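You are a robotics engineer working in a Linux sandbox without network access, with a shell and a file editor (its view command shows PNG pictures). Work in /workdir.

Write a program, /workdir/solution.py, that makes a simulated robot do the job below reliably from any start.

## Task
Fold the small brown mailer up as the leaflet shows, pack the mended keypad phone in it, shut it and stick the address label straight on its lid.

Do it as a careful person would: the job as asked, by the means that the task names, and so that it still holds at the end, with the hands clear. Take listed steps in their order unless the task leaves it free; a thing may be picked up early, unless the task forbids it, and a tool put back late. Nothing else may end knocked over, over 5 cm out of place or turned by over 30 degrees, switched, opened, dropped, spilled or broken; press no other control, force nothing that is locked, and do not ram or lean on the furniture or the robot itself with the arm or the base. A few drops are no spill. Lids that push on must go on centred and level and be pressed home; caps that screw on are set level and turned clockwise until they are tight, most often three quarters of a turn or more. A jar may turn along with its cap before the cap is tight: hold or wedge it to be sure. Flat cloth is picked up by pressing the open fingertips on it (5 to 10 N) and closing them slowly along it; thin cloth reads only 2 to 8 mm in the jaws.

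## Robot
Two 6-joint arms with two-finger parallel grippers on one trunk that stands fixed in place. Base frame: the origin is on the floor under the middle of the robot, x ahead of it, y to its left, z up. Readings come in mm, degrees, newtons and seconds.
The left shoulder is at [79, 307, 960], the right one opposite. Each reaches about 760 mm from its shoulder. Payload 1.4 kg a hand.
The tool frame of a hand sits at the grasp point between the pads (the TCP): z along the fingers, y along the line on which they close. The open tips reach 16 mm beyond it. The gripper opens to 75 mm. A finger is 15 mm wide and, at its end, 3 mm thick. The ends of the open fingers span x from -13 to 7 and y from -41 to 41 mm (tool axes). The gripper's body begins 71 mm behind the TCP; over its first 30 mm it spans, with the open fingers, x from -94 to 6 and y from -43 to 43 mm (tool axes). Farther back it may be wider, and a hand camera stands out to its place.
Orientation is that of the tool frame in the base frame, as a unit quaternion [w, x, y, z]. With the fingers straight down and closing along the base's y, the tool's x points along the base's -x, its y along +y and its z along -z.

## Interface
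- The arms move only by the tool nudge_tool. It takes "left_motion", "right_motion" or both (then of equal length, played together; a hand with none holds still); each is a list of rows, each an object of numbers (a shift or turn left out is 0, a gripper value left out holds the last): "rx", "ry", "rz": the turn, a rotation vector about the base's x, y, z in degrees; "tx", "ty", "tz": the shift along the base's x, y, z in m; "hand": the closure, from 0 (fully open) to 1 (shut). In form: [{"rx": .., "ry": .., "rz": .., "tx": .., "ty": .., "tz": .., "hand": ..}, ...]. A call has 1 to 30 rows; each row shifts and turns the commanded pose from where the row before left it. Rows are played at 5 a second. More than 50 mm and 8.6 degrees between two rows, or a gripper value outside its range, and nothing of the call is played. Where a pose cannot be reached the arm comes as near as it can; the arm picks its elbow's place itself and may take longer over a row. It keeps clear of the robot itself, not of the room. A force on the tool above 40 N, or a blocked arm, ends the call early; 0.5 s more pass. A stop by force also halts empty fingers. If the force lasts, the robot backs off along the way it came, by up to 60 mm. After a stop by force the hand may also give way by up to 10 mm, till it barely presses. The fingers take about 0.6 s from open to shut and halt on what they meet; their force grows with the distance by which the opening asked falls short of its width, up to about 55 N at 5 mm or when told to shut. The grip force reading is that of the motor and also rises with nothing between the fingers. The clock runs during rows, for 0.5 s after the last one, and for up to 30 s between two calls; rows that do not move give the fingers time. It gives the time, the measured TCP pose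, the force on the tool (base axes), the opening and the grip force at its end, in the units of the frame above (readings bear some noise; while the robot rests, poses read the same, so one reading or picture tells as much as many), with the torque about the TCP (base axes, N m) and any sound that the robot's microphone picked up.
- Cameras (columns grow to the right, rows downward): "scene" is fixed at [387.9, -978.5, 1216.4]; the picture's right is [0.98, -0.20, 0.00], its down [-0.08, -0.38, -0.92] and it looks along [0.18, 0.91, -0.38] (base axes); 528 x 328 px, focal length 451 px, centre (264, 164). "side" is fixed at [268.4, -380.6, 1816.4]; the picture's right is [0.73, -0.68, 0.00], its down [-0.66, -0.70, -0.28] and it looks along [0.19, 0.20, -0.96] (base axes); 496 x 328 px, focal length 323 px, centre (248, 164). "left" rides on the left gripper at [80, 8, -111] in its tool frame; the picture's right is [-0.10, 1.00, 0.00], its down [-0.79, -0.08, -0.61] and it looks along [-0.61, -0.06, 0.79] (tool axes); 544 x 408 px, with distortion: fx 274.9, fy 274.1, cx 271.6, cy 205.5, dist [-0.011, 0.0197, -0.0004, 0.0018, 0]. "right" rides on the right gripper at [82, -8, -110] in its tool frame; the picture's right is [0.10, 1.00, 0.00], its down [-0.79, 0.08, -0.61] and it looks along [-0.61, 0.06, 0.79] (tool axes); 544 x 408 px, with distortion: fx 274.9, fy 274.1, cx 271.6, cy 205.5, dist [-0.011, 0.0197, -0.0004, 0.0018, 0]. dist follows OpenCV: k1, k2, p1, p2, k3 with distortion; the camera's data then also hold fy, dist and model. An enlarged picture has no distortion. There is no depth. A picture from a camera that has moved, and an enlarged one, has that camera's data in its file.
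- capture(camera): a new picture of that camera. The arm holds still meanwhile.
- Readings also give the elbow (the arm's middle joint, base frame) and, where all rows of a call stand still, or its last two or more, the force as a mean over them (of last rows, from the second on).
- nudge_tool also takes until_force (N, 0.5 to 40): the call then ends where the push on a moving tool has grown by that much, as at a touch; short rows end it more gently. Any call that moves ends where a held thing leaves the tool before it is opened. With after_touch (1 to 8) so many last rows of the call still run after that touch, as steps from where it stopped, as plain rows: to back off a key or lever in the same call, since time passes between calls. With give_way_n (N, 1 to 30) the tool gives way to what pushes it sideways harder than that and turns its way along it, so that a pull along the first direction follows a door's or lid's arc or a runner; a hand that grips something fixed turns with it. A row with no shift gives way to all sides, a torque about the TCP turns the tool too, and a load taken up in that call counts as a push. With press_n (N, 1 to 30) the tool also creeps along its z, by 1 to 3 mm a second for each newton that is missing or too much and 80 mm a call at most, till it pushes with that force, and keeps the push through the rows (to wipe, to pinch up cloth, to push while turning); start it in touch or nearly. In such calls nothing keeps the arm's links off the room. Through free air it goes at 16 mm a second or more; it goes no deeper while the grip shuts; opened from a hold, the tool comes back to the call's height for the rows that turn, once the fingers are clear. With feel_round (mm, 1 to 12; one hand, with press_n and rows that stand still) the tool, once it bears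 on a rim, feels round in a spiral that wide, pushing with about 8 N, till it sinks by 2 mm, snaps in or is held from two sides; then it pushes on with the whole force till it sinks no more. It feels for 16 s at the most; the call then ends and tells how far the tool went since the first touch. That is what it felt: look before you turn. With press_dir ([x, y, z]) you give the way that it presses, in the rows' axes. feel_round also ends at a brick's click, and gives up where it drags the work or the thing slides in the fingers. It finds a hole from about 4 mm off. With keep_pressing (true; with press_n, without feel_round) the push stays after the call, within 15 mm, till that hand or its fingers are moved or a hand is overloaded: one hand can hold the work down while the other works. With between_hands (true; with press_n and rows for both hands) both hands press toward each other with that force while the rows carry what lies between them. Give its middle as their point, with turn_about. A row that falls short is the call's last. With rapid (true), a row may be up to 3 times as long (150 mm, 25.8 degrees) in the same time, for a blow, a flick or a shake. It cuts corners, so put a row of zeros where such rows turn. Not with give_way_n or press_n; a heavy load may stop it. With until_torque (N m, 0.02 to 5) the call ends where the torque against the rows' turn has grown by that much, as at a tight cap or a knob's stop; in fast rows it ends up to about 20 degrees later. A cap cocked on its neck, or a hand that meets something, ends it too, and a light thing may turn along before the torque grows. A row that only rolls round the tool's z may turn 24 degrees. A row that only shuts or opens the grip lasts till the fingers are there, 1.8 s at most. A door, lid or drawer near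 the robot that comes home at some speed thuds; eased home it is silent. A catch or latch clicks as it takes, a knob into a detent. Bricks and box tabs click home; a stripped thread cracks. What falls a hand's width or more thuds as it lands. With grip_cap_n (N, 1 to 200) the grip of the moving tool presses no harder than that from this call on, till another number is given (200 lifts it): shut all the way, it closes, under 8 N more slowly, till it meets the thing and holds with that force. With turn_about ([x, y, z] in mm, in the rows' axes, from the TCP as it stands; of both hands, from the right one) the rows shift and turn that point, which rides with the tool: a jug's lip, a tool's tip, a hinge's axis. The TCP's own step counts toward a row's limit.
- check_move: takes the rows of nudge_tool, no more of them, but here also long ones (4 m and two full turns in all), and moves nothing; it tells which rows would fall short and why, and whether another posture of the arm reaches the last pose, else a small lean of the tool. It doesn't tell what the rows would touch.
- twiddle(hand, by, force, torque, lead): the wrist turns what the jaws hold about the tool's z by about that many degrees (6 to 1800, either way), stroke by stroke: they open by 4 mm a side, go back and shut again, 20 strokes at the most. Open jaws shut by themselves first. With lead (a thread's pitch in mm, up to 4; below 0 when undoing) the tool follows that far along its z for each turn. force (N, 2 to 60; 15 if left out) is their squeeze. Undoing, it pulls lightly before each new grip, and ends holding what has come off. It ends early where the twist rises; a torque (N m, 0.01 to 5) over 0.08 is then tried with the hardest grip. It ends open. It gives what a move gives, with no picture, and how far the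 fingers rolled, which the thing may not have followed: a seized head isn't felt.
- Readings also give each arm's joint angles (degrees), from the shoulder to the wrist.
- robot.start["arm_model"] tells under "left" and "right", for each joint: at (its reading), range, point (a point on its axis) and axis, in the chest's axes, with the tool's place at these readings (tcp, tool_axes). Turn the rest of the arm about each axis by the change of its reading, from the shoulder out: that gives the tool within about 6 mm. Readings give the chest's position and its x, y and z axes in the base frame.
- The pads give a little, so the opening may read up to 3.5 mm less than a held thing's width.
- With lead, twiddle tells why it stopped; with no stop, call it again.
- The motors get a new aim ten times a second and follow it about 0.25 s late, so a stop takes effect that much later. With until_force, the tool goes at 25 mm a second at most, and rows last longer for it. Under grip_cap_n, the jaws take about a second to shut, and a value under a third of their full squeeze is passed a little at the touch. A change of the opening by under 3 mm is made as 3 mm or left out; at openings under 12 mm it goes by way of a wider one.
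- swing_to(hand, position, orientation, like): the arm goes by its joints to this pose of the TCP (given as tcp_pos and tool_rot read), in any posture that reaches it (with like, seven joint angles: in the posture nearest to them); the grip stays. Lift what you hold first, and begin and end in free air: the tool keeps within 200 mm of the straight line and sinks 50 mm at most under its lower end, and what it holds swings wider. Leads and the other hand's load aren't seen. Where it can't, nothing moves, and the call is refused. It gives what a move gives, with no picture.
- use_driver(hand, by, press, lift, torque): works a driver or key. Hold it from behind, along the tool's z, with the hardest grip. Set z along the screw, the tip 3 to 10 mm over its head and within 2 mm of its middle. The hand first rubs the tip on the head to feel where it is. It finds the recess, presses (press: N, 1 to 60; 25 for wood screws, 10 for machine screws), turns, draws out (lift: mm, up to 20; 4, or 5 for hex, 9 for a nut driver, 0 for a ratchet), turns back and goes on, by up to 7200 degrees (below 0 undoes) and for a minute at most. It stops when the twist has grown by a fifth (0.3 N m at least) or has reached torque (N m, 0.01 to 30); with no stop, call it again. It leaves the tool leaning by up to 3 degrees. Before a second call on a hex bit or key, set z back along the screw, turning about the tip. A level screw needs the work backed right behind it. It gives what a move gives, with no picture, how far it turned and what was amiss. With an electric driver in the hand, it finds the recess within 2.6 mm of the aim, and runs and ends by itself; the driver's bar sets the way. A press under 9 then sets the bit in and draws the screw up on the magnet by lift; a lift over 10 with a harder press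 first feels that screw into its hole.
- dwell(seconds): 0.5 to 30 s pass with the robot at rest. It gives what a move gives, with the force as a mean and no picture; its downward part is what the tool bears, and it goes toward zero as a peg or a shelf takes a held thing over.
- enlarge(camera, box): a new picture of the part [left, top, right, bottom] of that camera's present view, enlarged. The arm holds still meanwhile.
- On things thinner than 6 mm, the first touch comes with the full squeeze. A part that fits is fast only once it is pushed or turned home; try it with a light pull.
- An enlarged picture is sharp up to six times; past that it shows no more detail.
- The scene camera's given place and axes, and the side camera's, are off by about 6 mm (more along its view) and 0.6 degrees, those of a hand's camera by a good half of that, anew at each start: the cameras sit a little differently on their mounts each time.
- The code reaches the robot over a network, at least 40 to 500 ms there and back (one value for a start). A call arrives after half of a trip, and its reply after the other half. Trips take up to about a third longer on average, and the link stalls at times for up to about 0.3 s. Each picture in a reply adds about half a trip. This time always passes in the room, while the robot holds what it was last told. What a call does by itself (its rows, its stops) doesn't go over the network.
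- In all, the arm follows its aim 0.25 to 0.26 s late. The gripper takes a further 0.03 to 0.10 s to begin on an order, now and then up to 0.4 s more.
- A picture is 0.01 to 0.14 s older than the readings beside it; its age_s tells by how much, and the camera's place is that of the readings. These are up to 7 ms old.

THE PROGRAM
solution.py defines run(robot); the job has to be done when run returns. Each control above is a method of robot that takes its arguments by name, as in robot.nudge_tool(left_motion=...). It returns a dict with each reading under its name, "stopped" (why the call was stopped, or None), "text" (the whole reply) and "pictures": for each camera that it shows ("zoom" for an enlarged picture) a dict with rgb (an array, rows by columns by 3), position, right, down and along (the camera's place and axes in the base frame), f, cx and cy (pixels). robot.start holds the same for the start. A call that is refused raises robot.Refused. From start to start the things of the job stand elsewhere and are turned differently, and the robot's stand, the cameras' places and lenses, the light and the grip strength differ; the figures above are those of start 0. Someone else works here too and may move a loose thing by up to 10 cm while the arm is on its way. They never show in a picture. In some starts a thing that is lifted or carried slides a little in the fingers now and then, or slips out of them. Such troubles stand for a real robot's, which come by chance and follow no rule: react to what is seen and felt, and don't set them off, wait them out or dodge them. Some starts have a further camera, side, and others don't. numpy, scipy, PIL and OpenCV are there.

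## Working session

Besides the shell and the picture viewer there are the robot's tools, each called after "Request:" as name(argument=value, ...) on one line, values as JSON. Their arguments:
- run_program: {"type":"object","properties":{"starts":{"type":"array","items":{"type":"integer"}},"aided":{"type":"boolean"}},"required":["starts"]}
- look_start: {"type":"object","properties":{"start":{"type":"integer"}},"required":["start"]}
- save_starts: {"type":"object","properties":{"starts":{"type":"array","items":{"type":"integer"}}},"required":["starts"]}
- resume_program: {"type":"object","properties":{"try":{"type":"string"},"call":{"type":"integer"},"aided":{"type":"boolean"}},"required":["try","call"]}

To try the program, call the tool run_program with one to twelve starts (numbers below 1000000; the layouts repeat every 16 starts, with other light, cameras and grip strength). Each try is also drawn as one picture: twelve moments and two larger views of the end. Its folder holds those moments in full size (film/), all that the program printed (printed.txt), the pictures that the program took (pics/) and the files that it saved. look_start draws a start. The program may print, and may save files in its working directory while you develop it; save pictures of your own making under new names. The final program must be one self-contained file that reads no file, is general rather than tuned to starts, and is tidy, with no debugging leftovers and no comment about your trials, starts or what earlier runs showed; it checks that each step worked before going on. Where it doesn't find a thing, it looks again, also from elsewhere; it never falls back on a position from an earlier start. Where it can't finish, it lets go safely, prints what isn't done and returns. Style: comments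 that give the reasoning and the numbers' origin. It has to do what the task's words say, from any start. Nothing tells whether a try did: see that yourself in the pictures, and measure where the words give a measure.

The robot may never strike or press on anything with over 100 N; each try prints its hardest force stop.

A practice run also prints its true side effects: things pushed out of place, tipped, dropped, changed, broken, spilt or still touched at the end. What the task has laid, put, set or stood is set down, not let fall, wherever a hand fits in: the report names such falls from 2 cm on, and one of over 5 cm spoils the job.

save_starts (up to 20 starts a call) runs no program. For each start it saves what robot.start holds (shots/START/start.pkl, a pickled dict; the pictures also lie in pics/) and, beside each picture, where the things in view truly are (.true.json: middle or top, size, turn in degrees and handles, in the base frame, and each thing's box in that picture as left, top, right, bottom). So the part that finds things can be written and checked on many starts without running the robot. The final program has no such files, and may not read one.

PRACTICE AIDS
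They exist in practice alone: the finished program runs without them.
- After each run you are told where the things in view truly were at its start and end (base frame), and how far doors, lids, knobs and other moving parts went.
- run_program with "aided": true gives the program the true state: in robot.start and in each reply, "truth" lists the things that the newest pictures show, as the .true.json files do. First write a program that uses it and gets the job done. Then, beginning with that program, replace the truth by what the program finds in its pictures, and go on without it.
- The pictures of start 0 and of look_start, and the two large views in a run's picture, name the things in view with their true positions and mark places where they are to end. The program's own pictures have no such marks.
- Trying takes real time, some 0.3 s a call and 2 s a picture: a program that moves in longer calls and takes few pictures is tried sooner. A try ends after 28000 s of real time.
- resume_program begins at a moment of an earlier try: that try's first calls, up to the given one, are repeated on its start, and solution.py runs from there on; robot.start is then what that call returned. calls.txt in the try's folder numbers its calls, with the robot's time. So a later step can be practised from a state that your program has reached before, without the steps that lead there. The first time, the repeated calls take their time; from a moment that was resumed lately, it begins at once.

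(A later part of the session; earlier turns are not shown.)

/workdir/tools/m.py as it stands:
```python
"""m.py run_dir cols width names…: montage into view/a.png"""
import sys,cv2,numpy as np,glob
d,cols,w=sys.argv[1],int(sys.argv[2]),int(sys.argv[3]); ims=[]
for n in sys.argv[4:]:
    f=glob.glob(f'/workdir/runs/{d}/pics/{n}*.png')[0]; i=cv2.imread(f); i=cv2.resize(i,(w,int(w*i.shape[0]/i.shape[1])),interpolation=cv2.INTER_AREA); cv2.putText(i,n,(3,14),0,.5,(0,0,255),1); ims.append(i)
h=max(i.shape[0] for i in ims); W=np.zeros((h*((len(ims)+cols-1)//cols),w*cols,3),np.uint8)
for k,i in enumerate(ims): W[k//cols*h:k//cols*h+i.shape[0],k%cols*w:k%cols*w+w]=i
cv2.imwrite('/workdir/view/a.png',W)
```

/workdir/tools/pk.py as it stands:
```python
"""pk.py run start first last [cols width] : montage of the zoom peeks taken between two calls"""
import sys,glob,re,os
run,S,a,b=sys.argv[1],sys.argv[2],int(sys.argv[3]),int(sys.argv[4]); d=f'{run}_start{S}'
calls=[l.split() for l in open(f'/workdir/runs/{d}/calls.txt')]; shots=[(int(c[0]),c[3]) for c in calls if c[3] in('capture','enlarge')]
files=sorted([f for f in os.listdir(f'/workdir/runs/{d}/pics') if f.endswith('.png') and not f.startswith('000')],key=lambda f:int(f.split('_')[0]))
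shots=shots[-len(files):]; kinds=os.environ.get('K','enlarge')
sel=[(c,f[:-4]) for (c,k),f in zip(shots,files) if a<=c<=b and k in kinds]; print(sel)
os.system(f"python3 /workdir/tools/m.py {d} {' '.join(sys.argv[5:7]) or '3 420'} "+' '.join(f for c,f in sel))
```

View /workdir/view/a.png

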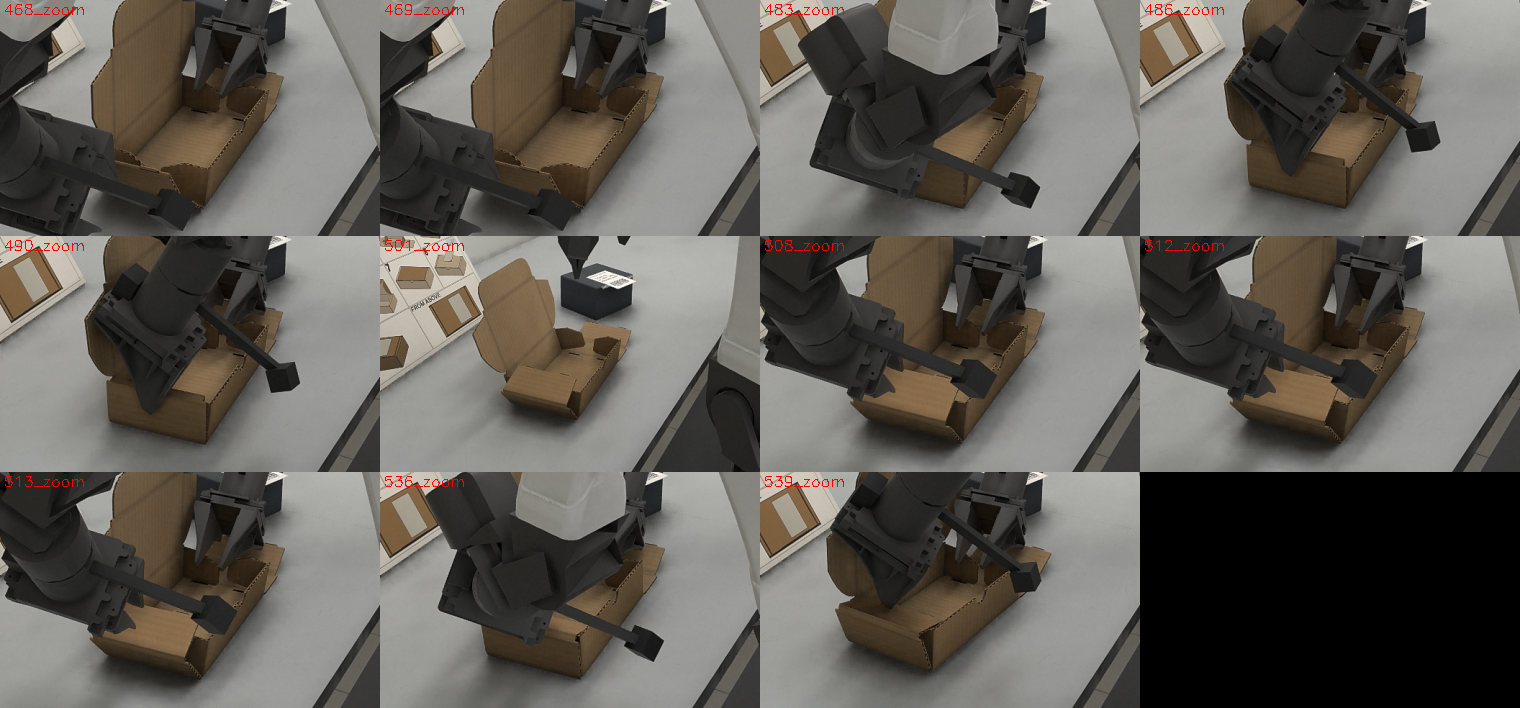

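```bash
cd /workdir; for r in 079_start23 078_start28 079_start28 077_start31 076_start11; do echo "== $r"; awk '/>> roll_side/{c++} c>=1 && c<='$( [ $r = 077_start31 ] && echo 2 || echo 1)'' runs/$r/verbose.txt | grep -v "plan \|station\|phone" | cut -c1-330 | sed -n '1,/^\[#/p;' | head -24; done
```

```text
== 079_start23
>> roll_side -1 @480
  press lag [-2.1  6.8  8.3] -0.5565736430763764
   ~ pressed #485 [406.  14. -87.] Lin=25 Lout=40 Rbear=85 Rfear=84 Rin=28 Rwing=13 back=92 front=82
   ~ held #486 [406.  14. -87.] Lin=25 Lout=40 Rbear=85 Rfear=84 Rin=28 Rwing=12 back=92 front=82
  note#495 stopped in row 2 (left hand): the held thing left the tool; the commanded pose is now the measured one
  guide 1.0:F0,0 e-2,-2 w-0 | 1.5:F0,-0 e0,-0 w-0 | 2.0:F0,-0 e1,1 w-0 | 3.0:F1,-0 e6,-2 w0 | 3.5:F2,-1 e-2,-7 w-0 | 4.0:F2,-2 e-5,-9 w2 | 5.0:F2,-3 e-3,-7 w0 | 5.5:F3,-4 e0,-3 w-1 | 6.0:F3,-5 e1,-1 w-0
   ~ guided #498 [406.  14. -86.] Lbear=90 Lfear=90 Lin=116 Lout=90 Ltop=15 Rbear=86 Rfear=84 Rwing=13 back=92
   ~ upright #500 [406.  14. -86.] Lbear=90 Lfear=90 Lin=137 Lout=90 Ltop=12 Lwing=14 Rbear=86 Rfear=84 Rwing=20 back=90
  squeezed 8.3 [-89.4   6.   19.5]
   ~ squeezed #504 [406.  14. -86.] Lbear=90 Lfear=90 Lin=124 Lout=91 Ltop=54 Rbear=87 Rfear=85 Rwing=16 back=92
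  roll 6 5.0 600 9.8 [-91.9   5.9  19.8]
  roll 10 8.5 746 11.5 [-92.4   6.   19.8]
  roll 14 12.1 967 13.4 [-93.1   6.1  19.4]
  roll 18 16.6 1246 15.7 [-94.5   5.9  19.1]
  roll 22 20.6 1459 18.1 [-95.2   5.7  18.6]
   ~ rolled #510 [406.  13. -86.] Lbear=90 Lfear=90 Lin=113 Lout=91 Ltop=67 Rbear=88 Rfear=85 Rwing=20 back=92 front=84
  roll 26 24.9 1665 20.8 [-96.4   5.5  18.1]
   ~ rolled #512 [406.  13. -86.] Lbear=90 Lfear=90 Lin=113 Lout=91 Ltop=67 Rbear=88 Rfear=85 Rwing=20 back=92 front=84
  route right Rwing -4 close_views
  anchored left [-0.2 -1.  -0.9  1.1 -0.1 -0. ] [ 0.5 -0.2 -1.3  1.1  0.6 -0.9]
  anchored right [-0.1 -1.  -0.8  1.  -0.1 -0. ] [ 0.4 -0.3 -1.2  1.5  0.6 -0.4]
[#522 t1106 wall1386 cpu232] [414.  12. -86.] q0.98  Lbear=87 Lfear=87 Lin=76 Lout=52 Ltop=36 Rbear=85 Rfear=86 Rin=24 Rwing=20 back=73 front=83
== 078_start28
>> roll_side -1 @330
  press lag [-0.3  5.6  7.5] 0.5264198009183545
  guide 1.0:F0,0 e-1,-8 w0 | 1.5:F1,-1 e-1,-5 w0 | 2.0:F1,-2 e-2,-1 w0 | 3.0:F1,-2 e1,1 w-2 | 3.5:F1,-2 e-0,1 w0 | 4.0:F1,-2 e-0,-1 w-1 | 5.0:F1,-2 e4,2 w-1 | 5.5:F2,-2 e4,-1 w1 | 6.0:F3,-3 e3,-3 w4
  squeezed 16.6 [-84.4   0.1  24.3]
  roll 6 7.4 600 13.3 [-89.   -2.2  20.9]
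  roll 10 10.4 600 11.7 [-89.7  -1.6  21.4]
  roll 14 13.4 600 13.0 [-90.   -1.2  21.6]
  roll 18 17.0 688 14.8 [-90.6  -1.3  21.2]
  roll 22 20.8 835 16.6 [-91.   -1.7  20.9]
  roll 26 25.1 1018 19.0 [-92.3  -1.9  20.1]
[#365 t733 wall838 cpu117] [423.  -8. -89.] q0.95  Lbear=82(90!) Lfear=84(90!) Lin=104(81!) Lout=93 Ltop=38(62!) Lwing=5 Rbear=84 Rfear=84 Rin=19 back=90 front=81
== 079_start28
>> roll_side -1 @346
  press lag [-2.9  3.6  7.1] -1.0340516096875483
   ~ pressed #351 [418. -11. -88.] Lin=21 Lout=39 Rbear=92 Rfear=92 Rin=16 back=93 front=81
  press lag [-4.   0.2  8.8] 2.3659483903124503
   ~ pressed #355 [414. -12. -89.] Lin=21 Lout=39 Rbear=95 Rfear=89 back=93 front=84
   ~ held #356 [414. -12. -89.] Lin=21 Lout=39 Rbear=95 Rfear=89 back=93 front=84
  guide 1.0:F0,0 e-1,-1 w-0 | 1.5:F0,-0 e1,0 w0 | 2.0:F1,-0 e10,6 w-0 | 2.0:F2,-0 e9,7 w-0 | 2.0:F3,-0 e8,6 w-0 | 3.0:F5,-0 e10,6 w0 | 3.0:F6,-1 e5,5 w0 | 3.5:F6,-0 e1,4 w-1 | 4.0:F6,0 e-1,3 w1 | 5.0:F5,1 e-3,5 w1 | 5.5:F4,2 e-5,1 w2 | 6.0:F3,3 e-7,-3 w1 | 6.0:F2,3 e-6,-4 w1 | 6.0:F1,3 e-5,-4 w1
   ~ guided #372 [413. -42. -79.] Lbear=89 Lfear=90 Lin=-19 Lout=86 Ltop=-11 Rbear=126 Rfear=99 back=93 front=85
   ~ upright #374 [416. -43. -81.] Lbear=89 Lfear=90 Lin=25 Lout=54 Ltop=11 Rbear=132 Rfear=98 back=93 front=85
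  squeezed 0.0 [-141.8  -41.6    3.8]
   ~ squeezed #377 [414. -43. -80.] Lbear=89 Lfear=90 Lin=6 Lout=58 Rbear=133 Rfear=99 back=93 front=86
  roll 6 7.8 600 0.0 [-146.7  -52.    -2. ]
  roll 10 12.0 600 0.0 [-147.   -52.7   -2.1]
  roll 14 13.4 600 0.0 [-148.1  -50.9   -1.2]
  roll 18 17.6 689 0.0 [-148.9  -51.6   -1.2]
  roll 22 20.9 751 0.0 [-149.   -51.3   -1.1]
   ~ rolled #383 [416. -49. -79.] Lbear=89 Lfear=90 Lin=44 Lout=47 Ltop=14 Rbear=139 Rfear=102 back=93 front=86
  roll 26 26.0 912 0.0 [-149.1  -51.2   -1.2]
   ~ rolled #385 [415. -51. -78.] Lbear=89 Lfear=90 Lin=63 Lout=41 Ltop=13 Rbear=142 Rfear=103 back=93 front=87
[#393 t782 wall918 cpu133] [401. -43. -80.] q0.97  Lbear=82 Lfear=87 Lin=36 Lout=50 Ltop=-4(1!) Rbear=88 Rfear=89 Rin=17 Rtop=-4 back=71 front=84
== 077_start31
>> roll_side -1 @375
  press lag [-3.5  0.4  7.1] -0.30593070853989346
   ~ held #380 [407.  95. -80.] Lin=28 Lout=39 Rbear=86 Rfear=85 Rin=19 back=88 front=83
  note#390 stopped in row 2 (left hand): the held thing left the tool; the commanded pose is now the measured one
  guide 1.0:F0,0 e-1,-0 w-0 | 1.5:F0,0 e0,0 w-0 | 2.0:F0,0 e-0,1 w-0 | 3.0:F0,0 e0,-2 w1 | 3.5:F1,-0 e-2,-4 w-0 | 4.0:F1,-1 e-5,-9 w2 | 4.0:F1,-2 e-4,-8 w-1 | 5.0:F1,-3 e-1,-5 w0 | 5.5:F2,-4 e0,-5 w-1 | 6.0:F3,-5 e-0,-2 w1
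   ~ guided #393 [407.  95. -80.] Lbear=90 Lfear=90 Lin=108 Lout=90 Ltop=22 Rbear=86 Rfear=85 back=87 front=83
   ~ upright #395 [407.  95. -80.] Lbear=90 Lfear=90 Lin=128 Lout=90 Ltop=36 Rbear=86 Rfear=85 back=87 front=84
  squeezed 8.1 [-89.3   1.1  21.5]
   ~ squeezed #399 [407.  95. -79.] Lbear=90 Lfear=90 Lin=123 Lout=91 Ltop=56 Rbear=86 Rfear=85 back=88 front=84
  roll 6 4.5 600 9.8 [-89.3   1.3  21.6]
  roll 10 8.9 831 12.1 [-90.5   1.1  20.9]
  note#402 heard: click, click
  roll 14 13.3 1001 14.4 [-91.7   0.5  20.3]
  anchored left [-0.4 -0.7 -1.   0.9 -0.6 -0.9] [ 0.2 -0.1 -4.1  3.3  0.3 -1.2]
  anchored right [-0.4 -0.6 -1.1  0.9 -0.6 -0.8] [ 0.3 -0.4 -1.2  1.3  0.7 -0.6]
[#412 t739 wall800 cpu46] [406.  92. -80.] Lbear=90 Lfear=90 Lin=101 Lout=90 Ltop=78 Rbear=84 Rfear=82 Rin=19 back=89 front=88 unseen back Rout Rtop Rin
== 076_start11
>> roll_side -1 @413
  press lag [-2.5  2.1  6.6] -1.146733183623951
   ~ held #418 [404.  13. -86.] Lin=26 Lout=42 Rbear=82 Rfear=83 Rin=24 back=78 front=88
  note#427 stopped in row 2 (left hand): the held thing left the tool; the commanded pose is now the measured one
  guide 1.0:F0,0 e0,0 w0 | 1.5:F1,-0 e-0,-1 w-0 | 2.0:F1,-0 e-0,-2 w0 | 3.0:F1,-0 e4,-2 w1 | 3.5:F2,-1 e1,-7 w-0 | 4.0:F3,-2 e-3,-9 w-1 | 5.0:F3,-3 e-0,-9 w-1 | 5.5:F4,-4 e-0,-7 w-0 | 6.0:F5,-5 e-1,-4 w-1
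   ~ guided #430 [404.  13. -86.] Lbear=90 Lfear=90 Lin=104 Lout=90 Ltop=24 Rbear=83 Rfear=84 back=79 front=88
  note#431 stopped in row 9 (left hand): the held thing left the tool; the commanded pose is now the measured one
   ~ upright #433 [404.  13. -86.] Lbear=90 Lfear=90 Lin=123 Lout=90 Ltop=38 Rbear=84 Rfear=85 back=79 front=88
  squeezed 8.2 [-90.2   7.7  19.7]
   ~ squeezed #437 [404.  13. -86.] Lbear=90 Lfear=90 Lin=123 Lout=91 Ltop=56 Rbear=84 Rfear=85 back=80 front=89
  roll 6 5.5 600 10.1 [-91.9   7.5  20.4]
  roll 10 8.6 668 11.8 [-91.9   7.9  20.8]
  roll 14 12.3 884 13.9 [-92.6   7.8  20.7]
  roll 18 16.3 1133 16.0 [-93.4   7.8  20.6]
  roll 22 20.6 1392 18.6 [-94.5   7.6  20.1]
   ~ rolled #443 [404.  13. -86.] Lbear=90 Lfear=90 Lin=111 Lout=91 Ltop=69 Rbear=84 Rfear=86 back=82 front=89
  roll 26 24.8 1603 21.1 [-95.3   7.6  19.9]
   ~ rolled #445 [404.  13. -86.] Lbear=90 Lfear=90 Lin=110 Lout=91 Ltop=70 Rbear=84 Rfear=85 back=82 front=89
  roll 30 28.6 1786 23.6 [-96.    7.5  19.6]
   ~ rolled #447 [404.  13. -86.] Lbear=90 Lfear=90 Lin=109 Lout=91 Ltop=71 Rbear=84 Rfear=85 back=82 front=89
  roll 34 32.9 1997 26.6 [-97.1   7.   19. ]
   ~ rolled #449 [404.  13. -86.] Lbear=90 Lfear=90 Lin=108 Lout=91 Ltop=73 Rbear=84 Rfear=85 back=82 front=89
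  roll 38 36.7 2164 28.7 [-97.    7.2  20.3]
   ~ rolled #451 [404.  13. -86.] Lbear=90 Lfear=90 Lin=106 Lout=91 Ltop=74 Rbear=83 Rfear=85 back=82 front=89
```

```bash
cd /workdir; grep -h "~ \(pressed\|held\|squeezed\|rolled\|upright\)" runs/07[0-9]_start*/verbose.txt | grep -v "Rout=9\|Rout=8" | grep "~ rolled\|~ squeezed" | cut -c1-170 | head -30; ls runs/080_start41 runs/080_start41/film; sed -n 1,5p runs/080_start41/calls.txt | cut -c1-300
```

```text
   ~ squeezed #429 [349.   9. -82.] Lbear=90 Lfear=90 Lin=123 Lout=91 Ltop=56 Rbear=95 Rfear=92 back=80 front=84
   ~ rolled #437 [349.   9. -82.] Lbear=90 Lfear=90 Lin=117 Lout=91 Ltop=63 Rbear=96 Rfear=93 back=81 front=85
   ~ squeezed #652 [382.  87. -73.] Lbear=89 Lfear=96 Lin=116 Lout=90 Ltop=31 Lwing=72 Rfear=99 back=74 front=92
   ~ rolled #660 [382.  87. -73.] Lbear=90 Lfear=90 Lin=124 Lout=91 Ltop=51 Lwing=72 Rfear=100 back=80 front=92
   ~ squeezed #700 [412.  77. -80.] Lbear=90 Lfear=90 Lin=124 Lout=91 Ltop=54 Lwing=129 Rfear=97 Rwing=11 back=86 front=92
   ~ rolled #708 [411.  77. -80.] Lbear=90 Lfear=90 Lin=116 Lout=90 Ltop=63 Lwing=146 Rfear=95 Rwing=11 back=86 front=92
   ~ squeezed #470 [403.  21. -96.] Lbear=90 Lfear=90 Lin=123 Lout=91 Ltop=56 Rbear=92 Rfear=82 back=86 front=90
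   ~ rolled #478 [403.  21. -96.] Lbear=90 Lfear=90 Lin=108 Lout=91 Ltop=72 Rbear=92 Rfear=82 back=86 front=90
   ~ squeezed #407 [409. -23. -80.] Lbear=90 Lfear=90 Lin=123 Lout=91 Ltop=56 Rbear=92 Rfear=90 back=81 front=88
   ~ rolled #415 [409. -23. -80.] Lbear=90 Lfear=90 Lin=115 Lout=91 Ltop=65 Rbear=92 Rfear=90 back=82 front=89
   ~ squeezed #456 [398. -30. -77.] Lbear=140 Lfear=117 Lin=113 Lout=92 Lwing=-3 Rbear=78 Rfear=88 back=92 front=92
   ~ rolled #464 [398. -30. -77.] Lbear=112 Lfear=89 Lin=87 Lout=86 Ltop=38 Rbear=77 Rfear=88 back=92 front=92
   ~ squeezed #408 [412. -24. -80.] Lbear=90 Lfear=90 Lin=123 Lout=91 Ltop=56 Rbear=94 Rfear=93 back=84 front=91
   ~ squeezed #410 [ 410. -115.  -79.] Lbear=90 Lfear=90 Lin=113 Lout=90 Ltop=67 Rbear=74 Rfear=86 Rwing=6 back=88
   ~ squeezed #437 [404.  13. -86.] Lbear=90 Lfear=90 Lin=123 Lout=91 Ltop=56 Rbear=84 Rfear=85 back=80 front=89
   ~ rolled #443 [404.  13. -86.] Lbear=90 Lfear=90 Lin=111 Lout=91 Ltop=69 Rbear=84 Rfear=86 back=82 front=89
   ~ rolled #445 [404.  13. -86.] Lbear=90 Lfear=90 Lin=110 Lout=91 Ltop=70 Rbear=84 Rfear=85 back=82 front=89
   ~ rolled #447 [404.  13. -86.] Lbear=90 Lfear=90 Lin=109 Lout=91 Ltop=71 Rbear=84 Rfear=85 back=82 front=89
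   ~ rolled #449 [404.  13. -86.] Lbear=90 Lfear=90 Lin=108 Lout=91 Ltop=73 Rbear=84 Rfear=85 back=82 front=89
   ~ rolled #451 [404.  13. -86.] Lbear=90 Lfear=90 Lin=106 Lout=91 Ltop=74 Rbear=83 Rfear=85 back=82 front=89
   ~ squeezed #408 [421.  12. -96.] Lbear=90 Lfear=90 Lin=111 Lout=90 Ltop=69 Rbear=83 Rfear=80 Rwing=-8 back=82 front=84
   ~ squeezed #424 [431.   2. -94.] Lbear=90 Lfear=90 Lin=123 Lout=91 Ltop=56 Rbear=86 Rfear=87 back=87 front=85
   ~ squeezed #457 [435.   8. -92.] Lbear=90 Lfear=90 Lin=123 Lout=91 Ltop=57 Rbear=81 Rfear=80 back=84
   ~ rolled #463 [435.   8. -92.] Lbear=90 Lfear=90 Lin=102 Lout=91 Ltop=78 Rbear=81 Rfear=80 back=84
   ~ rolled #465 [435.   8. -92.] Lbear=90 Lfear=90 Lin=101 Lout=91 Ltop=79 Rbear=81 Rfear=80 back=84
   ~ squeezed #374 [428.  -6. -82.] Lbear=90 Lfear=90 Lin=118 Lout=90 Ltop=62 Rbear=86 Rfear=87 back=82 front=81
   ~ rolled #380 [428.  -6. -82.] Lbear=90 Lfear=90 Lin=103 Lout=91 Ltop=78 Rbear=86 Rfear=87 back=83 front=82
   ~ rolled #382 [428.  -6. -82.] Lbear=90 Lfear=90 Lin=100 Lout=91 Ltop=80 Rbear=86 Rfear=87 back=83 front=83
   ~ squeezed #403 [424.  56. -84.] Lbear=90 Lfear=90 Lin=123 Lout=91 Ltop=56 Rbear=94 Rfear=86 back=86 front=85
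   ~ rolled #409 [424.  56. -84.] Lbear=90 Lfear=90 Lin=101 Lout=91 Ltop=79 Rbear=94 Rfear=86 back=86 front=85
runs/080_start41:
calls.txt
film
film.png
pics
printed.txt
solution.py

runs/080_start41/film:
00_0s.png
01_58s.png
02_97s.png
03_164s.png
04_271s.png
05_379s.png
06_584s.png
07_768s.png
08_968s.png
09_1202s.png
10_1407s.png
11_1685s.png
1 0.9 s swing_to
2 1.8 s swing_to
3 4.1 s nudge_tool
4 4.3 s capture
5 4.7 s capture
```

```bash
cd /workdir; python3 tools/pk.py 079 28 340 378 3 480; grep -n "roll_side" -B8 runs/079_start28/verbose.txt | head -12 | cut -c1-220; sed -n 346,372p runs/079_start28/calls.txt | tr '\n' ';'
```

```text
[(345, '395_zoom'), (351, '401_zoom'), (355, '405_zoom'), (356, '406_zoom'), (372, '423_zoom'), (374, '425_zoom'), (377, '428_zoom')]
216-  plan plan_hold right [23 -4 34 60  0] front 11 other arm 14 Rfear 18
217-  follow 1>1.28(1.3N e-4 p1) 2>1.94(1.1N e1 p1)
218-  clamp 2.3
219-  follow 4.75>4.96(3.2N e-7 p2) 5.5>5.64(1.4N e-5 p2) 6.25>6.27(0.4N e-1 p3) 7>7.01(0.3N e1 p3)
220-  plan viewpoint left [ 27  55 335] Lfear 33 front 43 trunk 46
221-  plan viewpoint right [ 27  55 335] Rfear 24 other arm 26 front 30
222-[#345 t708 wall809 cpu124] [414.  -9. -87.] q0.94  Lbear=82 Lfear=89 Lin=24 Lout=42 Ltop=-4(1!) Rbear=86 Rfear=88 Rin=17 Rtop=-4 back=63 front=79
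223-  phone seen [-2.1 -1.6 -0.9]
224:>> roll_side -1 @346
--
244-  roll 22 20.9 751 0.0 [-149.   -51.3   -1.1]
245-   ~ rolled #383 [416. -49. -79.] Lbear=89 Lfear=90 Lin=44 Lout=47 Ltop=14 Rbear=139 Rfear=102 back=93 front=86
346 717.9 s nudge_tool;347 723.0 s nudge_tool;348 727.2 s nudge_tool;349 728.9 s nudge_tool;350 731.9 s nudge_tool;351 732.0 s enlarge;352 733.9 s nudge_tool;353 735.1 s nudge_tool;354 738.1 s nudge_tool;355 738.2 s enlarge;356 738.4 s enlarge;357 739.9 s nudge_tool;358 740.9 s nudge_tool;359 741.9 s nudge_tool;360 743.5 s nudge_tool;361 744.5 s nudge_tool;362 745.5 s nudge_tool;363 746.5 s nudge_tool;364 747.5 s nudge_tool;365 749.1 s nudge_tool;366 750.1 s nudge_tool;367 751.1 s nudge_tool;368 752.1 s nudge_tool;369 753.1 s nudge_tool;370 754.2 s nudge_tool;371 755.2 s nudge_tool;372 755.3 s enlarge;
```

View /workdir/view/a.png

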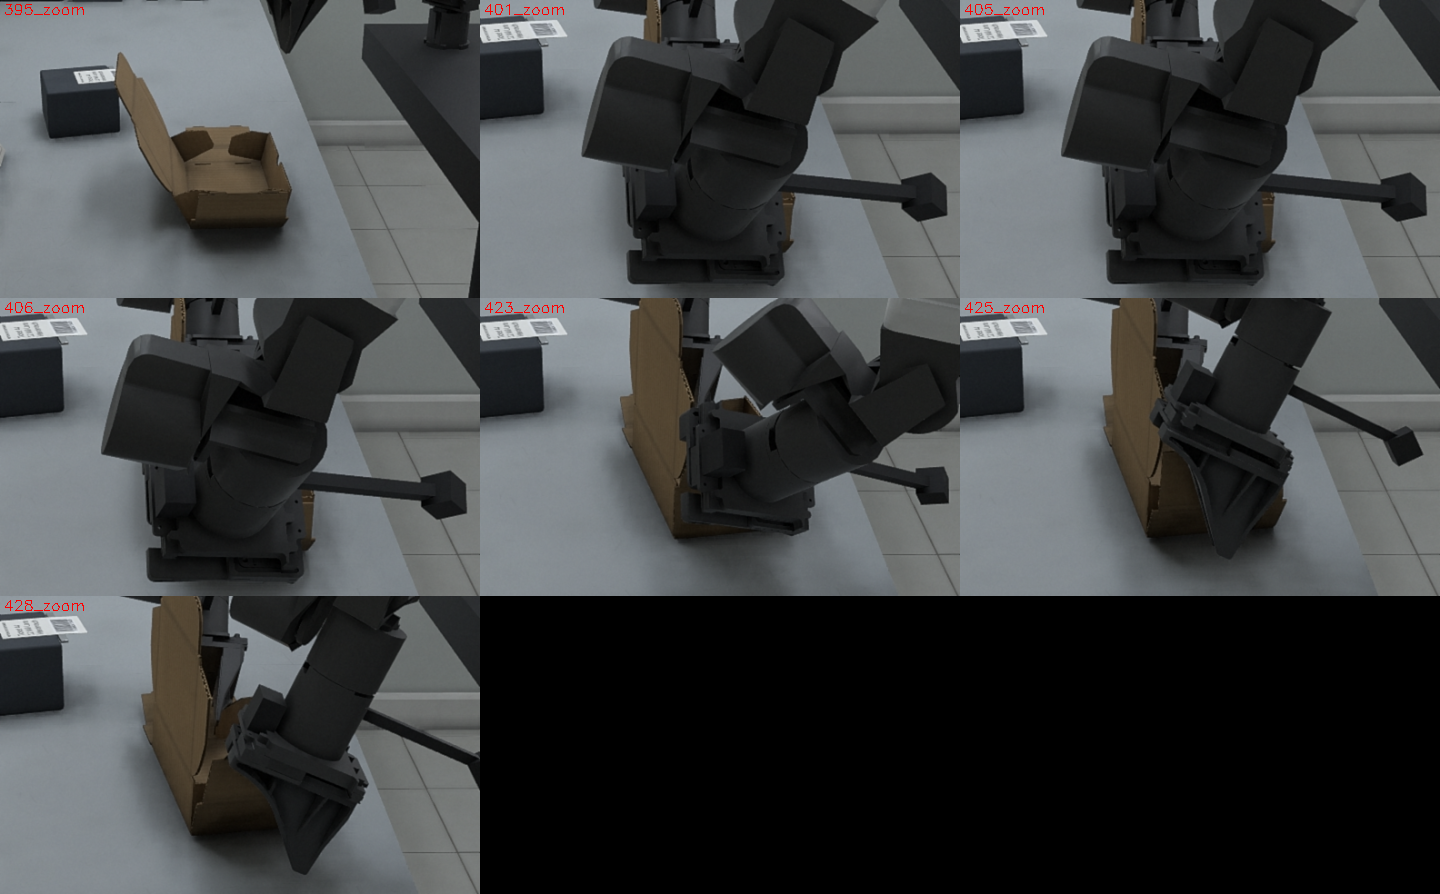

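```bash
cd /workdir; cat src/85_finishing.py src/86_label.py; grep -n "def spot" -A6 src/40_room.py
```

```text
# ---------------------------------------------------------------------------------------------------- packing and shutting
LID_TOP = 46.0  # height of the shut lid in the mailer's frame


class Packer(Folder):
    """The steps from the open box on."""

    def carry_phone(self, target, most_roll=0, high=30):
        """Takes the phone by its long sides and sets it down; rolled a little, the hand keeps off the upright lid."""
        arm = self.arms[-1 if self.phone[1, 3] > -60 else 1]
        blocks, self.blocks = self.blocks, self.all_but("phone")

        def ends(x):  # x: the hand's lean along the phone, the roll at the end, and which way round it takes the phone
            grip = place(hand_turn(arm.side, vector(x[..., 0], 0, 90)), (0, 0, 3))
            roll = place(turned("XZ", x[..., 1], 0), vector(0, 0, PHONE[1] / 2 * sin(np.abs(x[..., 1]))), np.zeros(3))
            way_round = place(turned("XZ", 0, 180 * (x[..., 2] > 0)), (0, 0, 0), np.zeros(3))
            return self.phone @ way_round @ grip, target @ roll @ grip

        def make(x):
            return inv(self.M) @ np.stack([shift(T, EZ * up) for T in ends(x) for up in (70, 35, 0)], 1)

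        try:
            take, put = ends(self.best(arm, make, [5, most_roll / 2, 0], [33, most_roll / 2, 1], [OPEN] * 3 + [60] * 3)[1])
        finally:
            self.blocks = blocks
        yield
        self.travel(arm, shift(take, 70 * EZ), OPEN, cap=200, rest=2)
        seen = find_phone([self.picture(arm)])
        x, y, yaw = (np.inf, 0, 0) if seen is None else xy_yaw(inv(self.phone) @ seen)
        dev_log("  phone close-up", np.array([x, y, yaw]), verbose=True)  #DEV
        if np.hypot(x, y) > 15 or abs(sin(yaw)) > sin(12):
            raise Failed("the phone is not where it was")
        take = self.phone @ level(x, y, wrap(2 * yaw) / 2, 0) @ inv(self.phone) @ take
        self.blocks = self.all_but("phone")
        self.via(arm, [shift(take, 30 * EZ), take], step=12, free=True)
        self.stay(arm, 6, 0, cap=20)
        self.check_phone(arm)
        self.via(arm, [shift(take, high * EZ)], step=20)
        self.check_phone(arm)
        arm.cargo = apply(inv(put) @ target, edge_samples(rectangle(*PHONE[:2]), 20)[0])
        try:
            self.travel(arm, shift(put, high * EZ), free=False)
        except Failed:  # back to where it came from, rather than let it fall
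            put, target = take, self.phone
            self.travel(arm, shift(put, high * EZ), free=False)
        finally:
            arm.cargo = None
        self.check_phone(arm)
        self.via(arm, [shift(put, 8 * EZ)], step=14)
        self.via(arm, [put], step=3)
        dev_peek(self, "set down")  #DEV
        self.stay(arm, 3, 62)
        self.via(arm, [shift(put, 70 * EZ)], step=20, rest=2)
        seen = find_phone([self.picture(arm)], target[2, 3])
        dev_log("  phone lies", None if seen is None else xy_yaw(inv(target) @ seen))  #DEV
        if seen is None:
            raise Failed("the phone is not where it was put")
        self.note_phone(seen)

    @staticmethod
    def check_phone(arm):
        if abs(arm.width - PHONE[1]) > 7:
            raise Failed("the phone is not in the hand")

    def pack(self):
        return self.carry_phone(self.M @ pose(None, (0, -2, 0)), 12, 70)

    def twist(self, name, side, last, rest, grip, like, span, also=lambda u: {}):
        """Clamps a flap of the lid and turns the wrist about its crease, so that the lid itself bears no load.

        grip(x) is the point to clamp; x[0] slants the fingers in the flap's plane.
        """
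        arm, bent = self.arms[side], self.angles[name]

        def key(u, x):
            creases = {name: u, **also(u)}
            turn = turned("ZX", -side * x[..., 0], 0) @ axes(-EY, side * EX)
            T = frames(self.state(**creases))[name] @ place(turn, vector(*grip(x), -CARD / 2))
            return Touch(T, T[..., :3, 2], creases)

        plan = Plan(self, arm, key, [(bent, 55), (bent, 0)], np.linspace(bent, last, 7), [(rest, 0), (rest, 55)], like, span,
                    [name], wide=38)
        hold = (self.plan_rail if self.latched(-side) else self.plan_floor)(self.arms[-side], plan.space)
        yield
        self.approach(plan)
        self.hold(hold)
        self.enter(plan)
        self.stay(arm, 7, 0)
        dev_log("  clamp", arm.width, verbose=True)  #DEV
        self.through(arm, [plan.at(u) for u in np.linspace(bent, last, int(abs(last - bent) / 7) + 2)[1:]], step=8, turn=8)
        dev_peek(self, "twisted")  #DEV
        self.rig.dwell(5 if name == "tuck" else 15)
        self.through(arm, [plan.at(u) for u in np.linspace(last, rest, int(abs(last - rest) / 8) + 2)[1:]], step=8, turn=8, rest=0)
        self.stay(arm, 2, plan.wide, rest=0)
        self.leave(plan)
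        self.unhold(hold.arm)
        self.angles[name] = rest

    def fold_wing(self, side, last=146, rest=86):
        return self.twist(LETTER[side] + "wing", side, last, rest, lambda x: (side * x[..., 2], x[..., 1]), [42, 172, 106], [8, 4, 2])

    def flatten_wing(self, side):
        """A wing that has got bent forward too early stands in the way of the side wall's top."""
        return self.fold_wing(side, -10 - 0.7 * self.angles[LETTER[side] + "wing"], 0)

    def fold_tuck(self):
        """The wrist cannot turn far enough by itself, so the lid is leaned back for the last part."""
        lid = self.angles["lid"]
        return self.twist("tuck", -1, 100, 55, lambda x: (-x[..., 1], 222), [30, 0], [15, 25],
                          lambda u: {"lid": np.interp(u, (65, 100), (lid, -24))})

    def shut_lid(self):
        """Takes lid and tuck flap between the fingers like a V, swings that down into the box and presses it home."""
        arm, lid, tuck = self.arms[-1], min(self.angles["lid"], 20), self.angles["tuck"]
        swung = min(self.angles["lid"] - lid, 40)  # a lid that was down before has not sprung back all the way
        # Lid and tuck, the front finger's stand-off, the gap behind the lid, the distance from the crease, more tilt.
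        table = [(lid, tuck, 22, 14, 33, 16), (lid, tuck, 7, 14, 33, 10), (max(lid, 4), max(70, tuck), 1, 14, 31, 4),
                 (max(lid, 7), max(92, tuck + 8), 1, 12, 30, 0), (max(lid, 12), 107, 0, 7, 30, 0), (20, 119, 0, 0, 30, 0)]

        def key(u, x):
            """Up to stage 5 the V forms; from there on u - 5 is the angle by which it has swung down."""
            a, b, off, gap, r, more = between(table, u)
            creases, turn = {"lid": a, "tuck": b}, hand_turn(-1, vector(x[..., 0], x[..., 1] + more, 90))
            p, behind = self.spot("tuck", 8, 207 + r, off, creases), self.spot("lid", 8, 207, gap, creases)
            normal = frames(self.state(**creases))["lid"][:3, 2]
            opening = (behind - p) @ normal / (turn[..., 1] @ normal)
            point, swing = TIP - EY * opening[..., None] / 2, max(u - 5, swung)
            T = about((0, 54, 46.5), EX, swing) @ place(turn, p, point)
            return Touch(T, -EZ, {"lid": a + swing, "tuck": b}, opening - 3 * (u > 5), point)

        plan = Plan(self, arm, key, [(0,), (1,)], (2, 3, 4, 5, 20, 40, 62), [], [10, -8], [15, 12], ["tuck", "lid", "front"])
        yield
        self.approach(plan, cap=40)
        self.enter(plan, step=10)
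        self.exact(arm, plan.at(1).point)
        force = self.guide(plan, (1, 2, 3, 4, 5), -2 * EZ, 14, 3.5, EY)
        self.work(arm, [plan.at(5).pose] * 2, plan.at(5.01).opening, force, rest=0)
        self.work(arm, [plan.at(u).pose for u in np.linspace(5, 17, 4)[1:] + swung], None, -3.2 * EZ)
        dev_peek(self, "swung")  #DEV
        # The hand turns no faster than the lid comes down: an overfolded tuck would not press on the front wall.
        self.follow(plan, 17 + swung, 62, 9, 0, 2.6, most=10, tolerance=5)
        self.press_home(arm, plan.at(62).pose, 57)
        self.angles.update(lid=90, tuck=90)

    def press_lid(self):
        """The tuck flap is in, but the lid has come up again. The longer it is held down, the less it springs."""
        arm, lid = self.arms[-1], self.angles["lid"]
        plan = Plan(self, arm, self.sweeping(arm, "lid", -20, 190, lid - 1, 90, 0), [(lid, 5, 0, 0, 45), (lid, 5)], (lid, 90),
                    [(90, 50)], [20, 10, 40] * 2, [20, 20, 50] * 2, ["lid", "tuck", "front"])
        yield
        self.approach(plan)
        self.enter(plan)
        self.follow(plan, lid, 90, 9, 0.2, 3, most=12, push=-EZ)
        self.work(arm, [plan.at(90).pose] * 2, None, -15 * EZ)
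        self.rig.dwell(30)
        self.stay(arm, 3, None, [-8 * EZ, -3 * EZ, 0 * EZ], rest=0)
        self.leave(plan)
        self.angles["lid"] = 90

    def shut(self):
        return self.angles["lid"] + self.angles["back"] > 174

    def press_home(self, arm, T, tilt):
        """The finger on the lid stays and presses, while the other one opens out of the way over the front wall."""
        on_lid, upright = apply(T, TIP + EY * arm.width / 2), rot(EX, -tilt) @ T[:3, :3]
        depth = on_lid[2] - LID_TOP - 2
        # The hand's tilt, the opening, how far the finger has sunk, and its force.
        table = [(tilt, arm.width, 0, 3), (30, arm.width + 2, 0, 3), (15, arm.width + 9, 0, 3), (6, 44, 2, 3),
                 (6, 56, 10, 4), (6, 56, depth, 7), (6, 56, depth, 15)]
        for u in range(1, len(table)):
            tilts, openings, sunk, forces = np.transpose([between(table, v) for v in (u - 0.67, u - 0.33, u)])
            points = TIP + EY * openings[:, None] / 2
            self.work(arm, place(turned("XZ", tilts, 0) @ upright, on_lid - EZ * sunk[:, None], points), openings,
                      -EZ * forces[:, None], points)
            dev_peek(self, "home %d" % u)  #DEV
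        self.rig.dwell(15)
        self.stay(arm, 3, None, [-8 * EZ, -3 * EZ, 0 * EZ], rest=0)
        self.via(arm, [shift(arm.goal, 70 * EZ)], rest=0)


# ---------------------------------------------------------------------------------------------------- the label
LABEL_PLACE = pose(None, (18, 1, LID_TOP))  # on the lid, as the leaflet draws it
LABEL_GRIP = np.array([0, 11 - LABEL[1] / 2, 0])  # the fingertips reach 11 mm in; the label overhangs by 25
DROOP = 6  # degrees that the label hangs lower than the fingers point


def label_grip(x, back=0, up=0):
    """The tool's pose at a level label, for x: its pitch, its yaw, and the side that the camera is on."""
    yaw = turned("ZX", x[..., 1], 0)
    return place(yaw @ hand_turn(1, vector(0, x[..., 0], np.where(x[..., 2] < 0, -90, 90))), LABEL_GRIP - yaw @ EY * back + EZ * up)


class Labeller(Packer):
    def stick_label(self):
        """One grip has to do for peeling the label off its feeder and for laying it on the lid."""
        arm = self.arms[1 if self.label[1, 3] < 60 else -1]
        helper, blocks = self.arms[-arm.side], self.blocks

        def make(x):
            return np.stack([inv(self.M) @ self.label @ label_grip(x, *key) for key in ((45, 50), (8, 3), (-10, 90))]
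                            + [LABEL_PLACE @ label_grip(x, *key) for key in ((-15, 85), (0, 10), (45, 45))], 1)

        self.blocks = self.all_but("label")
        try:
            path, x = self.best(arm, make, [57, 0, 0], [14, 50, 1], 20, touch=["lid"], pull=12)
        finally:
            self.blocks = blocks
        press = self.best(helper, lambda x: LABEL_PLACE @ place(hand_turn(helper.side, x[:, 2:]), lifted(x[:, :2]))[:, None],
                          [0, 20, 25, -5, 60], [18, 14, 30, 30, 70], 0, touch=["lid"], other=swept(arm, self.M @ path[4:], 20))[0][0]
        yield
        self.peel(arm, x)
        self.lay(arm, x, Hold(helper, press, 0, 6))
        self.dab(helper)

    def peel(self, arm, x):
        self.travel(arm, self.label @ label_grip(x, 45, 50), 26, cap=20, rest=2)
        seen = find_label([self.picture(arm)], 3)
        dev_log("  close-up", None if seen is None else diff(seen, self.label) * (1, 1, 1, 57, 57, 57))  #DEV
        if seen is None or np.linalg.norm(seen[:3, 3] - self.label[:3, 3]) > 20:
            raise Failed("the label is not where it was")
        self.via(arm, [seen @ label_grip(x, *key) for key in ((36, 18), (16, 6), (0, 0))], step=7, free=True)
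        self.exact(arm)
        self.stay(arm, 8, 0)
        dev_label(self, "gripped")  #DEV
        self.via(arm, [seen @ label_grip(x, *key) for key in ((0, 25), (-5, 45), (-10, 70), (-10, 100))], step=4)
        self.blocks = self.all_but("label")
        dev_label(self, "peeled")  #DEV

    def lay(self, arm, x, press):
        """Sets the label's far end on the lid, lowers the rest, and lets go while the other hand presses on it."""
        ahead, slope = rot(EZ, x[1]) @ EY, 90 - x[0] + DROOP
        far = LABEL_GRIP + ahead * ((lifted(rectangle(*LABEL)) - LABEL_GRIP) @ ahead).max()

        def sloping(angle, up=0):  # the label, tipped about its far end
            return shift(self.M @ LABEL_PLACE @ about(far, np.cross(EZ, ahead), angle), EZ * up)

        held = inv(label_grip(x)) @ about(LABEL_GRIP, np.cross(EZ, ahead), slope)
        self.travel(arm, sloping(slope, 35) @ inv(held))
        held = self.label_in_hand(arm, held)
        T = sloping(slope, 2) @ inv(held)
        grip = apply(inv(held), TIP)
        self.via(arm, [shift(T, 5 * EZ)], free=True)
        self.exact(arm)
        dev_label(self, "over")  #DEV
        path = [place(T[:3, :3], apply(sloping(angle, 2), grip)) for angle in np.linspace(slope, 6, 4)]
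        self.via(arm, path, step=4)
        dev_label(self, "laid")  #DEV
        self.hold(press)
        back = self.M[:3, :3] @ -ahead
        self.stay(arm, 3, 14)
        self.via(arm, [shift(path[-1], 30 * back)], step=3, rest=0)
        dev_label(self, "let go")  #DEV
        self.via(arm, [shift(path[-1], 45 * back + 45 * EZ)], step=12, rest=0)
        self.unhold(press.arm)
        self.travel(arm, self.parking(arm.side), 0, rest=0)

    def label_in_hand(self, arm, held):
        """The label's pose in the tool's frame, as the other hand sees it."""
        helper, L = self.arms[-arm.side], arm.pose() @ held

        def make(x):
            return L @ pose(from_rotvec(x[3:] * RAD), x[:3])

        for like in ([15, 95, 230], [30, 70, 260]):
            self.travel(helper, self.viewpoint(helper, L[:3, 3], like, self.standing(arm)), 0, rest=2)
            x, share = fit_label([self.picture(helper)], make, np.zeros(6), [5, 5, 3, 4, 2, 6], (16, 10, 6, 4, 3))
            dev_log("  in hand", x, round(share, 2))  #DEV
            if share > 0.5:
                return inv(arm.pose()) @ make(x)
        raise Failed("the label is not in the hand")

    def label_on_lid(self, views):
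        """How far the label lies off its place (X, Y and yaw), or None if the lid does not show it."""
        lid = self.M @ frames(self.angles)["lid"] @ inv(frames({"back": 90, "lid": 90})["lid"]) @ LABEL_PLACE
        x, share = fit_label(views, lambda x: lid @ level(*x), np.zeros(4), [10, 10, 10, 2], (16, 10, 6, 4, 3))
        dev_log("  on lid", x, round(share, 2))  #DEV
        white = [view.sample(view.warmth, view.project(apply(lid @ level(*x), lifted(rectangle(40, 70))))) < 0.2 for view in views]
        return x[:3] if share > 0.3 and np.mean(white) > 0.7 else None

    def dab(self, arm):
        """Presses the label on all over, from the end that stuck first. Wiping would drag the light parcel along."""
        def make(x):
            return LABEL_PLACE @ place(hand_turn(arm.side, vector(0, x[:, :1], 0)), [(0, 36, 0), (0, -37, 0)])

        ends = self.best(arm, make, [10], [20], 46, touch=["lid"])[0]
        self.travel(arm, self.M @ shift(ends[0], 40 * EZ), 16, cap=20, rest=0)
        self.via(arm, [self.M @ shift(ends[0], 12 * EZ)], step=14, free=True)
        spots = np.linspace(*ends, 5)
        for opening, row in ((16, spots), (46, spots[::-1])):
            self.work(arm, [shift(T, up * EZ) for T in row for up in (12, 5, 1, 0, 0, 0, 12)], opening,
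                      [-force * EZ for T in row for force in (0, 0, 3, 7, 7, 7, 0)], rest=0)
        dev_label(self, "dabbed")  #DEV
        self.unhold(arm)
115:    def spot(self, name, x, y, off, changes):
116-        """The point `off` mm off the outer face of a panel, at (x, y) of the flat blank, in the mailer's frame."""
117-        return apply(frames(self.state(**changes))[name], (x, y, -CARD - off))
118-
119-    def card_gaps(self, points, angles):
120-        """The distances from points to each panel that does not lie on the bench."""
121-        for name, F in frames(angles).items():
```

```bash
cd /workdir; grep -n "def dev_label" -A14 dev/devtools.py | cut -c1-260; for d in runs/07[789]_start*; do if grep -q "stick_label" $d/verbose.txt 2>/dev/null; then echo $d; awk '/>> stick_label/{c=1} c' $d/verbose.txt | grep "label\|in hand\|on lid\|close-up\|plan stick" | grep -v "plan viewpoint" | cut -c1-130 | head -12; fi; done | head -70
```

```text
108:def dev_label(job,tag):
109-    if not D.peek or D.dry: return
110-    fixed_cams(job); M=job.M; a=job.arms[1]; job.M=a.pose()@np.array([[1,0,0,0],[0,1,0,0],[0,0,1,45],[0,0,0,1.]]); box=zoom_box(job,'scene',70,0); job.M=M
111-    job.rig.call('enlarge',camera='scene',box=box); t=D.truth.get('address label',{}); m,A=true_state(1)
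112-    dev_log('   ~',tag,'#%d'%D.calls,m,'label',{k:v for k,v in t.items() if k in('centre','yaw','tilt')},t.get('call')==D.calls,a.width,verbose=False)
113-def sabotage(n,*a):
114-    if not hasattr(D,'mode'):
115-        M=D.job.M; y=np.degrees(np.arctan2(M[1,0],M[0,0])); D.mode='spoil' if y>90 else 'bias' if y>0 else 'none' if y<-170 else 'spoil'
116-    first=n=='roll_side' and D.job.tries[n,a]==0
117-    D.spoil=first and D.mode=='spoil'; D.bias=7*(first and D.mode=='bias'); D.peek=n=='roll_side'
118-    return n!='pinch' and D.job.tries[n,a]>=4 or D.job.slides[n,a]>=6
runs/077_start17
>> stick_label @707
  plan stick_label right [57  0  0] feeder 9 front 10 tuck 15
  plan stick_label left [ 0 20 25 -5 60] back 15 Lin 17 Lwing 17
  plan stick_label right [57  0  0] feeder 9 front 10 tuck 15
  plan stick_label left [ 0 20 25 -5 60] back 15 Lin 17 Lwing 17
  label [ 581.5 -310.9 -122.5  816.4] 0.83 0.94 1
  close-up [-21.1   7.1  13.9   0.    0.   -0.5]
  FAILED the label is not where it was
>> stick_label @716
  plan stick_label right [57  0  0] feeder 9 front 10 tuck 15
  plan stick_label left [ 0 20 25 -5 60] back 15 Lin 17 Lwing 17
  plan stick_label right [57  0  0] feeder 9 front 10 tuck 15
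runs/077_start21
>> stick_label @583
  plan stick_label right [ 55 -10   0] front 8 feeder 8 reach 9
  plan stick_label left [ 0 20 25 -5 60] back 16 Lin 17 Lwing 18
  plan stick_label right [ 55 -10   0] front 8 feeder 8 reach 9
  plan stick_label left [ 0 20 25 -5 60] back 16 Lin 17 Lwing 18
  label [ 488.7 -373.8  -71.2  814.6] 0.88 1.0 1
  close-up [-3.7  0.1  0.9  0.   0.   0.7]
   ~ gripped #589 [400.  -3. -88.] label {'centre': [484.0, -382.0, 824.0], 'yaw': -74.0, 'tilt': 2} True 0.3
   ~ peeled #591 [400.  -3. -88.] label {'centre': [483.0, -383.0, 887.0], 'yaw': -76.0, 'tilt': 41} True 0.3
  in hand [ 3.5  2.4  0.4 -1.2 -0.5 -1.9] 0.83
   ~ over #596 [400.  -3. -88.] label {'centre': [415.0, -24.0, 825.0], 'yaw': -90.0, 'tilt': 40} True 0.3
   ~ laid #598 [400.  -3. -88.] label {'centre': [404.0, -24.0, 798.0], 'yaw': -91.0, 'tilt': 7} True 0.3
runs/077_start24
>> stick_label @634
  plan stick_label right [56 -1  0] feeder 9 tuck 9 front 10
  plan stick_label left [ 0 20 25 -5 60] back 16 Lin 17 Lwing 17
  plan stick_label right [56 -1  0] feeder 9 tuck 9 front 10
  plan stick_label left [ 0 20 25 -5 60] back 16 Lin 17 Lwing 17
  label [ 475.3 -275.9 -107.9  815.6] 0.84 1.0 1
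  close-up [-5.4  1.5  5.8  0.   0.   0.4]
   ~ gripped #639 [416.   4. -85.] label {'centre': [473.0, -283.0, 824.0], 'yaw': -110.0, 'tilt': 0} True 0.3
   ~ peeled #641 [416.   4. -85.] label {'centre': [468.0, -284.0, 891.0], 'yaw': -109.0, 'tilt': 41} True 0.3
  in hand [ 0.  -0.6  2.4 -0.3  0.  -0.2] 0.84
   ~ over #646 [416.   4. -85.] label {'centre': [428.0, -14.0, 822.0], 'yaw': -85.0, 'tilt': 41} True 0.3
   ~ laid #648 [416.   4. -85.] label {'centre': [421.0, -15.0, 798.0], 'yaw': -86.0, 'tilt': 2} True 0.3
runs/077_start27
>> stick_label @591
  plan stick_label right [57  0  0] tuck 9 feeder 9 front 10
  plan stick_label left [ 0 20 25 -5 60] back 16 Lin 17 Lwing 17
  plan stick_label right [57  0  0] tuck 9 feeder 9 front 10
  plan stick_label left [ 0 20 25 -5 60] back 16 Lin 17 Lwing 17
  label [ 553.8 -251.9  -71.3  813.6] 0.85 1.0 1
  close-up [ 7.3 -1.1 -7.1  0.   0.   0.3]
   ~ gripped #597 [397.   5. -90.] label {'centre': [560.0, -242.0, 823.0], 'yaw': -70.0, 'tilt': 0} True 0.2
   ~ peeled #599 [397.   5. -90.] label {'centre': [560.0, -243.0, 888.0], 'yaw': -71.0, 'tilt': 40} True 0.2
  in hand [ 3.2  0.8  1.6 -0.6  0.9 -0.2] 0.84
   ~ over #604 [397.   5. -90.] label {'centre': [407.0, -14.0, 821.0], 'yaw': -90.0, 'tilt': 39} True 0.2
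   ~ laid #606 [397.   5. -90.] label {'centre': [400.0, -13.0, 796.0], 'yaw': -90.0, 'tilt': 2} True 0.2
runs/077_start31
>> stick_label @664
  plan stick_label right [56 -3  0] feeder 9 front 10 reach 10
  plan stick_label left [ 0 20 25 -5 60] back 15 Lwing 17 Lin 17
  plan stick_label right [56 -3  0] feeder 9 front 10 reach 10
  plan stick_label left [ 0 20 25 -5 60] back 15 Lwing 17 Lin 17
  label [ 459.3 -237.4  -90.7  814.1] 0.83 1.0 1
  close-up [ 7.5  0.9 -6.5  0.   0.   0.4]
   ~ gripped #670 [407.  88. -80.] label {'centre': [463.0, -238.0, 823.0], 'yaw': -94.0, 'tilt': 1} True 0.2
   ~ peeled #672 [407.  88. -80.] label {'centre': [461.0, -235.0, 888.0], 'yaw': -92.0, 'tilt': 40} True 0.2
  in hand [ 2.9 -0.6  0.4  0.1 -0.6 -3. ] 0.92
   ~ over #677 [407.  88. -80.] label {'centre': [422.0, 75.0, 823.0], 'yaw': -80.0, 'tilt': 41} True 0.2
   ~ laid #679 [406.  88. -80.] label {'centre': [411.0, 72.0, 798.0], 'yaw': -80.0, 'tilt': 4} True 0.2
runs/078_start26
>> stick_label @556
  plan stick_label right [57  0  0] tuck 7 feeder 9 front 10
  plan stick_label left [ 0 20 25 -5 60] back 15 Lin 17 Lwing 17
  plan stick_label right [57  0  0] tuck 7 feeder 9 front 10
```

```bash
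cd /workdir; python3 - <<'EOF'
import cv2,numpy as np
ims=[cv2.imread(f'runs/080_start{s}/film.png')[600:,690:1230] for s in (34,37)]
cv2.imwrite('view/a.png',np.hstack(ims))
EOF
ls runs/080_start34/pics | tail -8
```

```text
793_right.json
793_right.png
799_left.json
799_left.png
821_left.json
821_left.png
822_right.json
822_right.png
```

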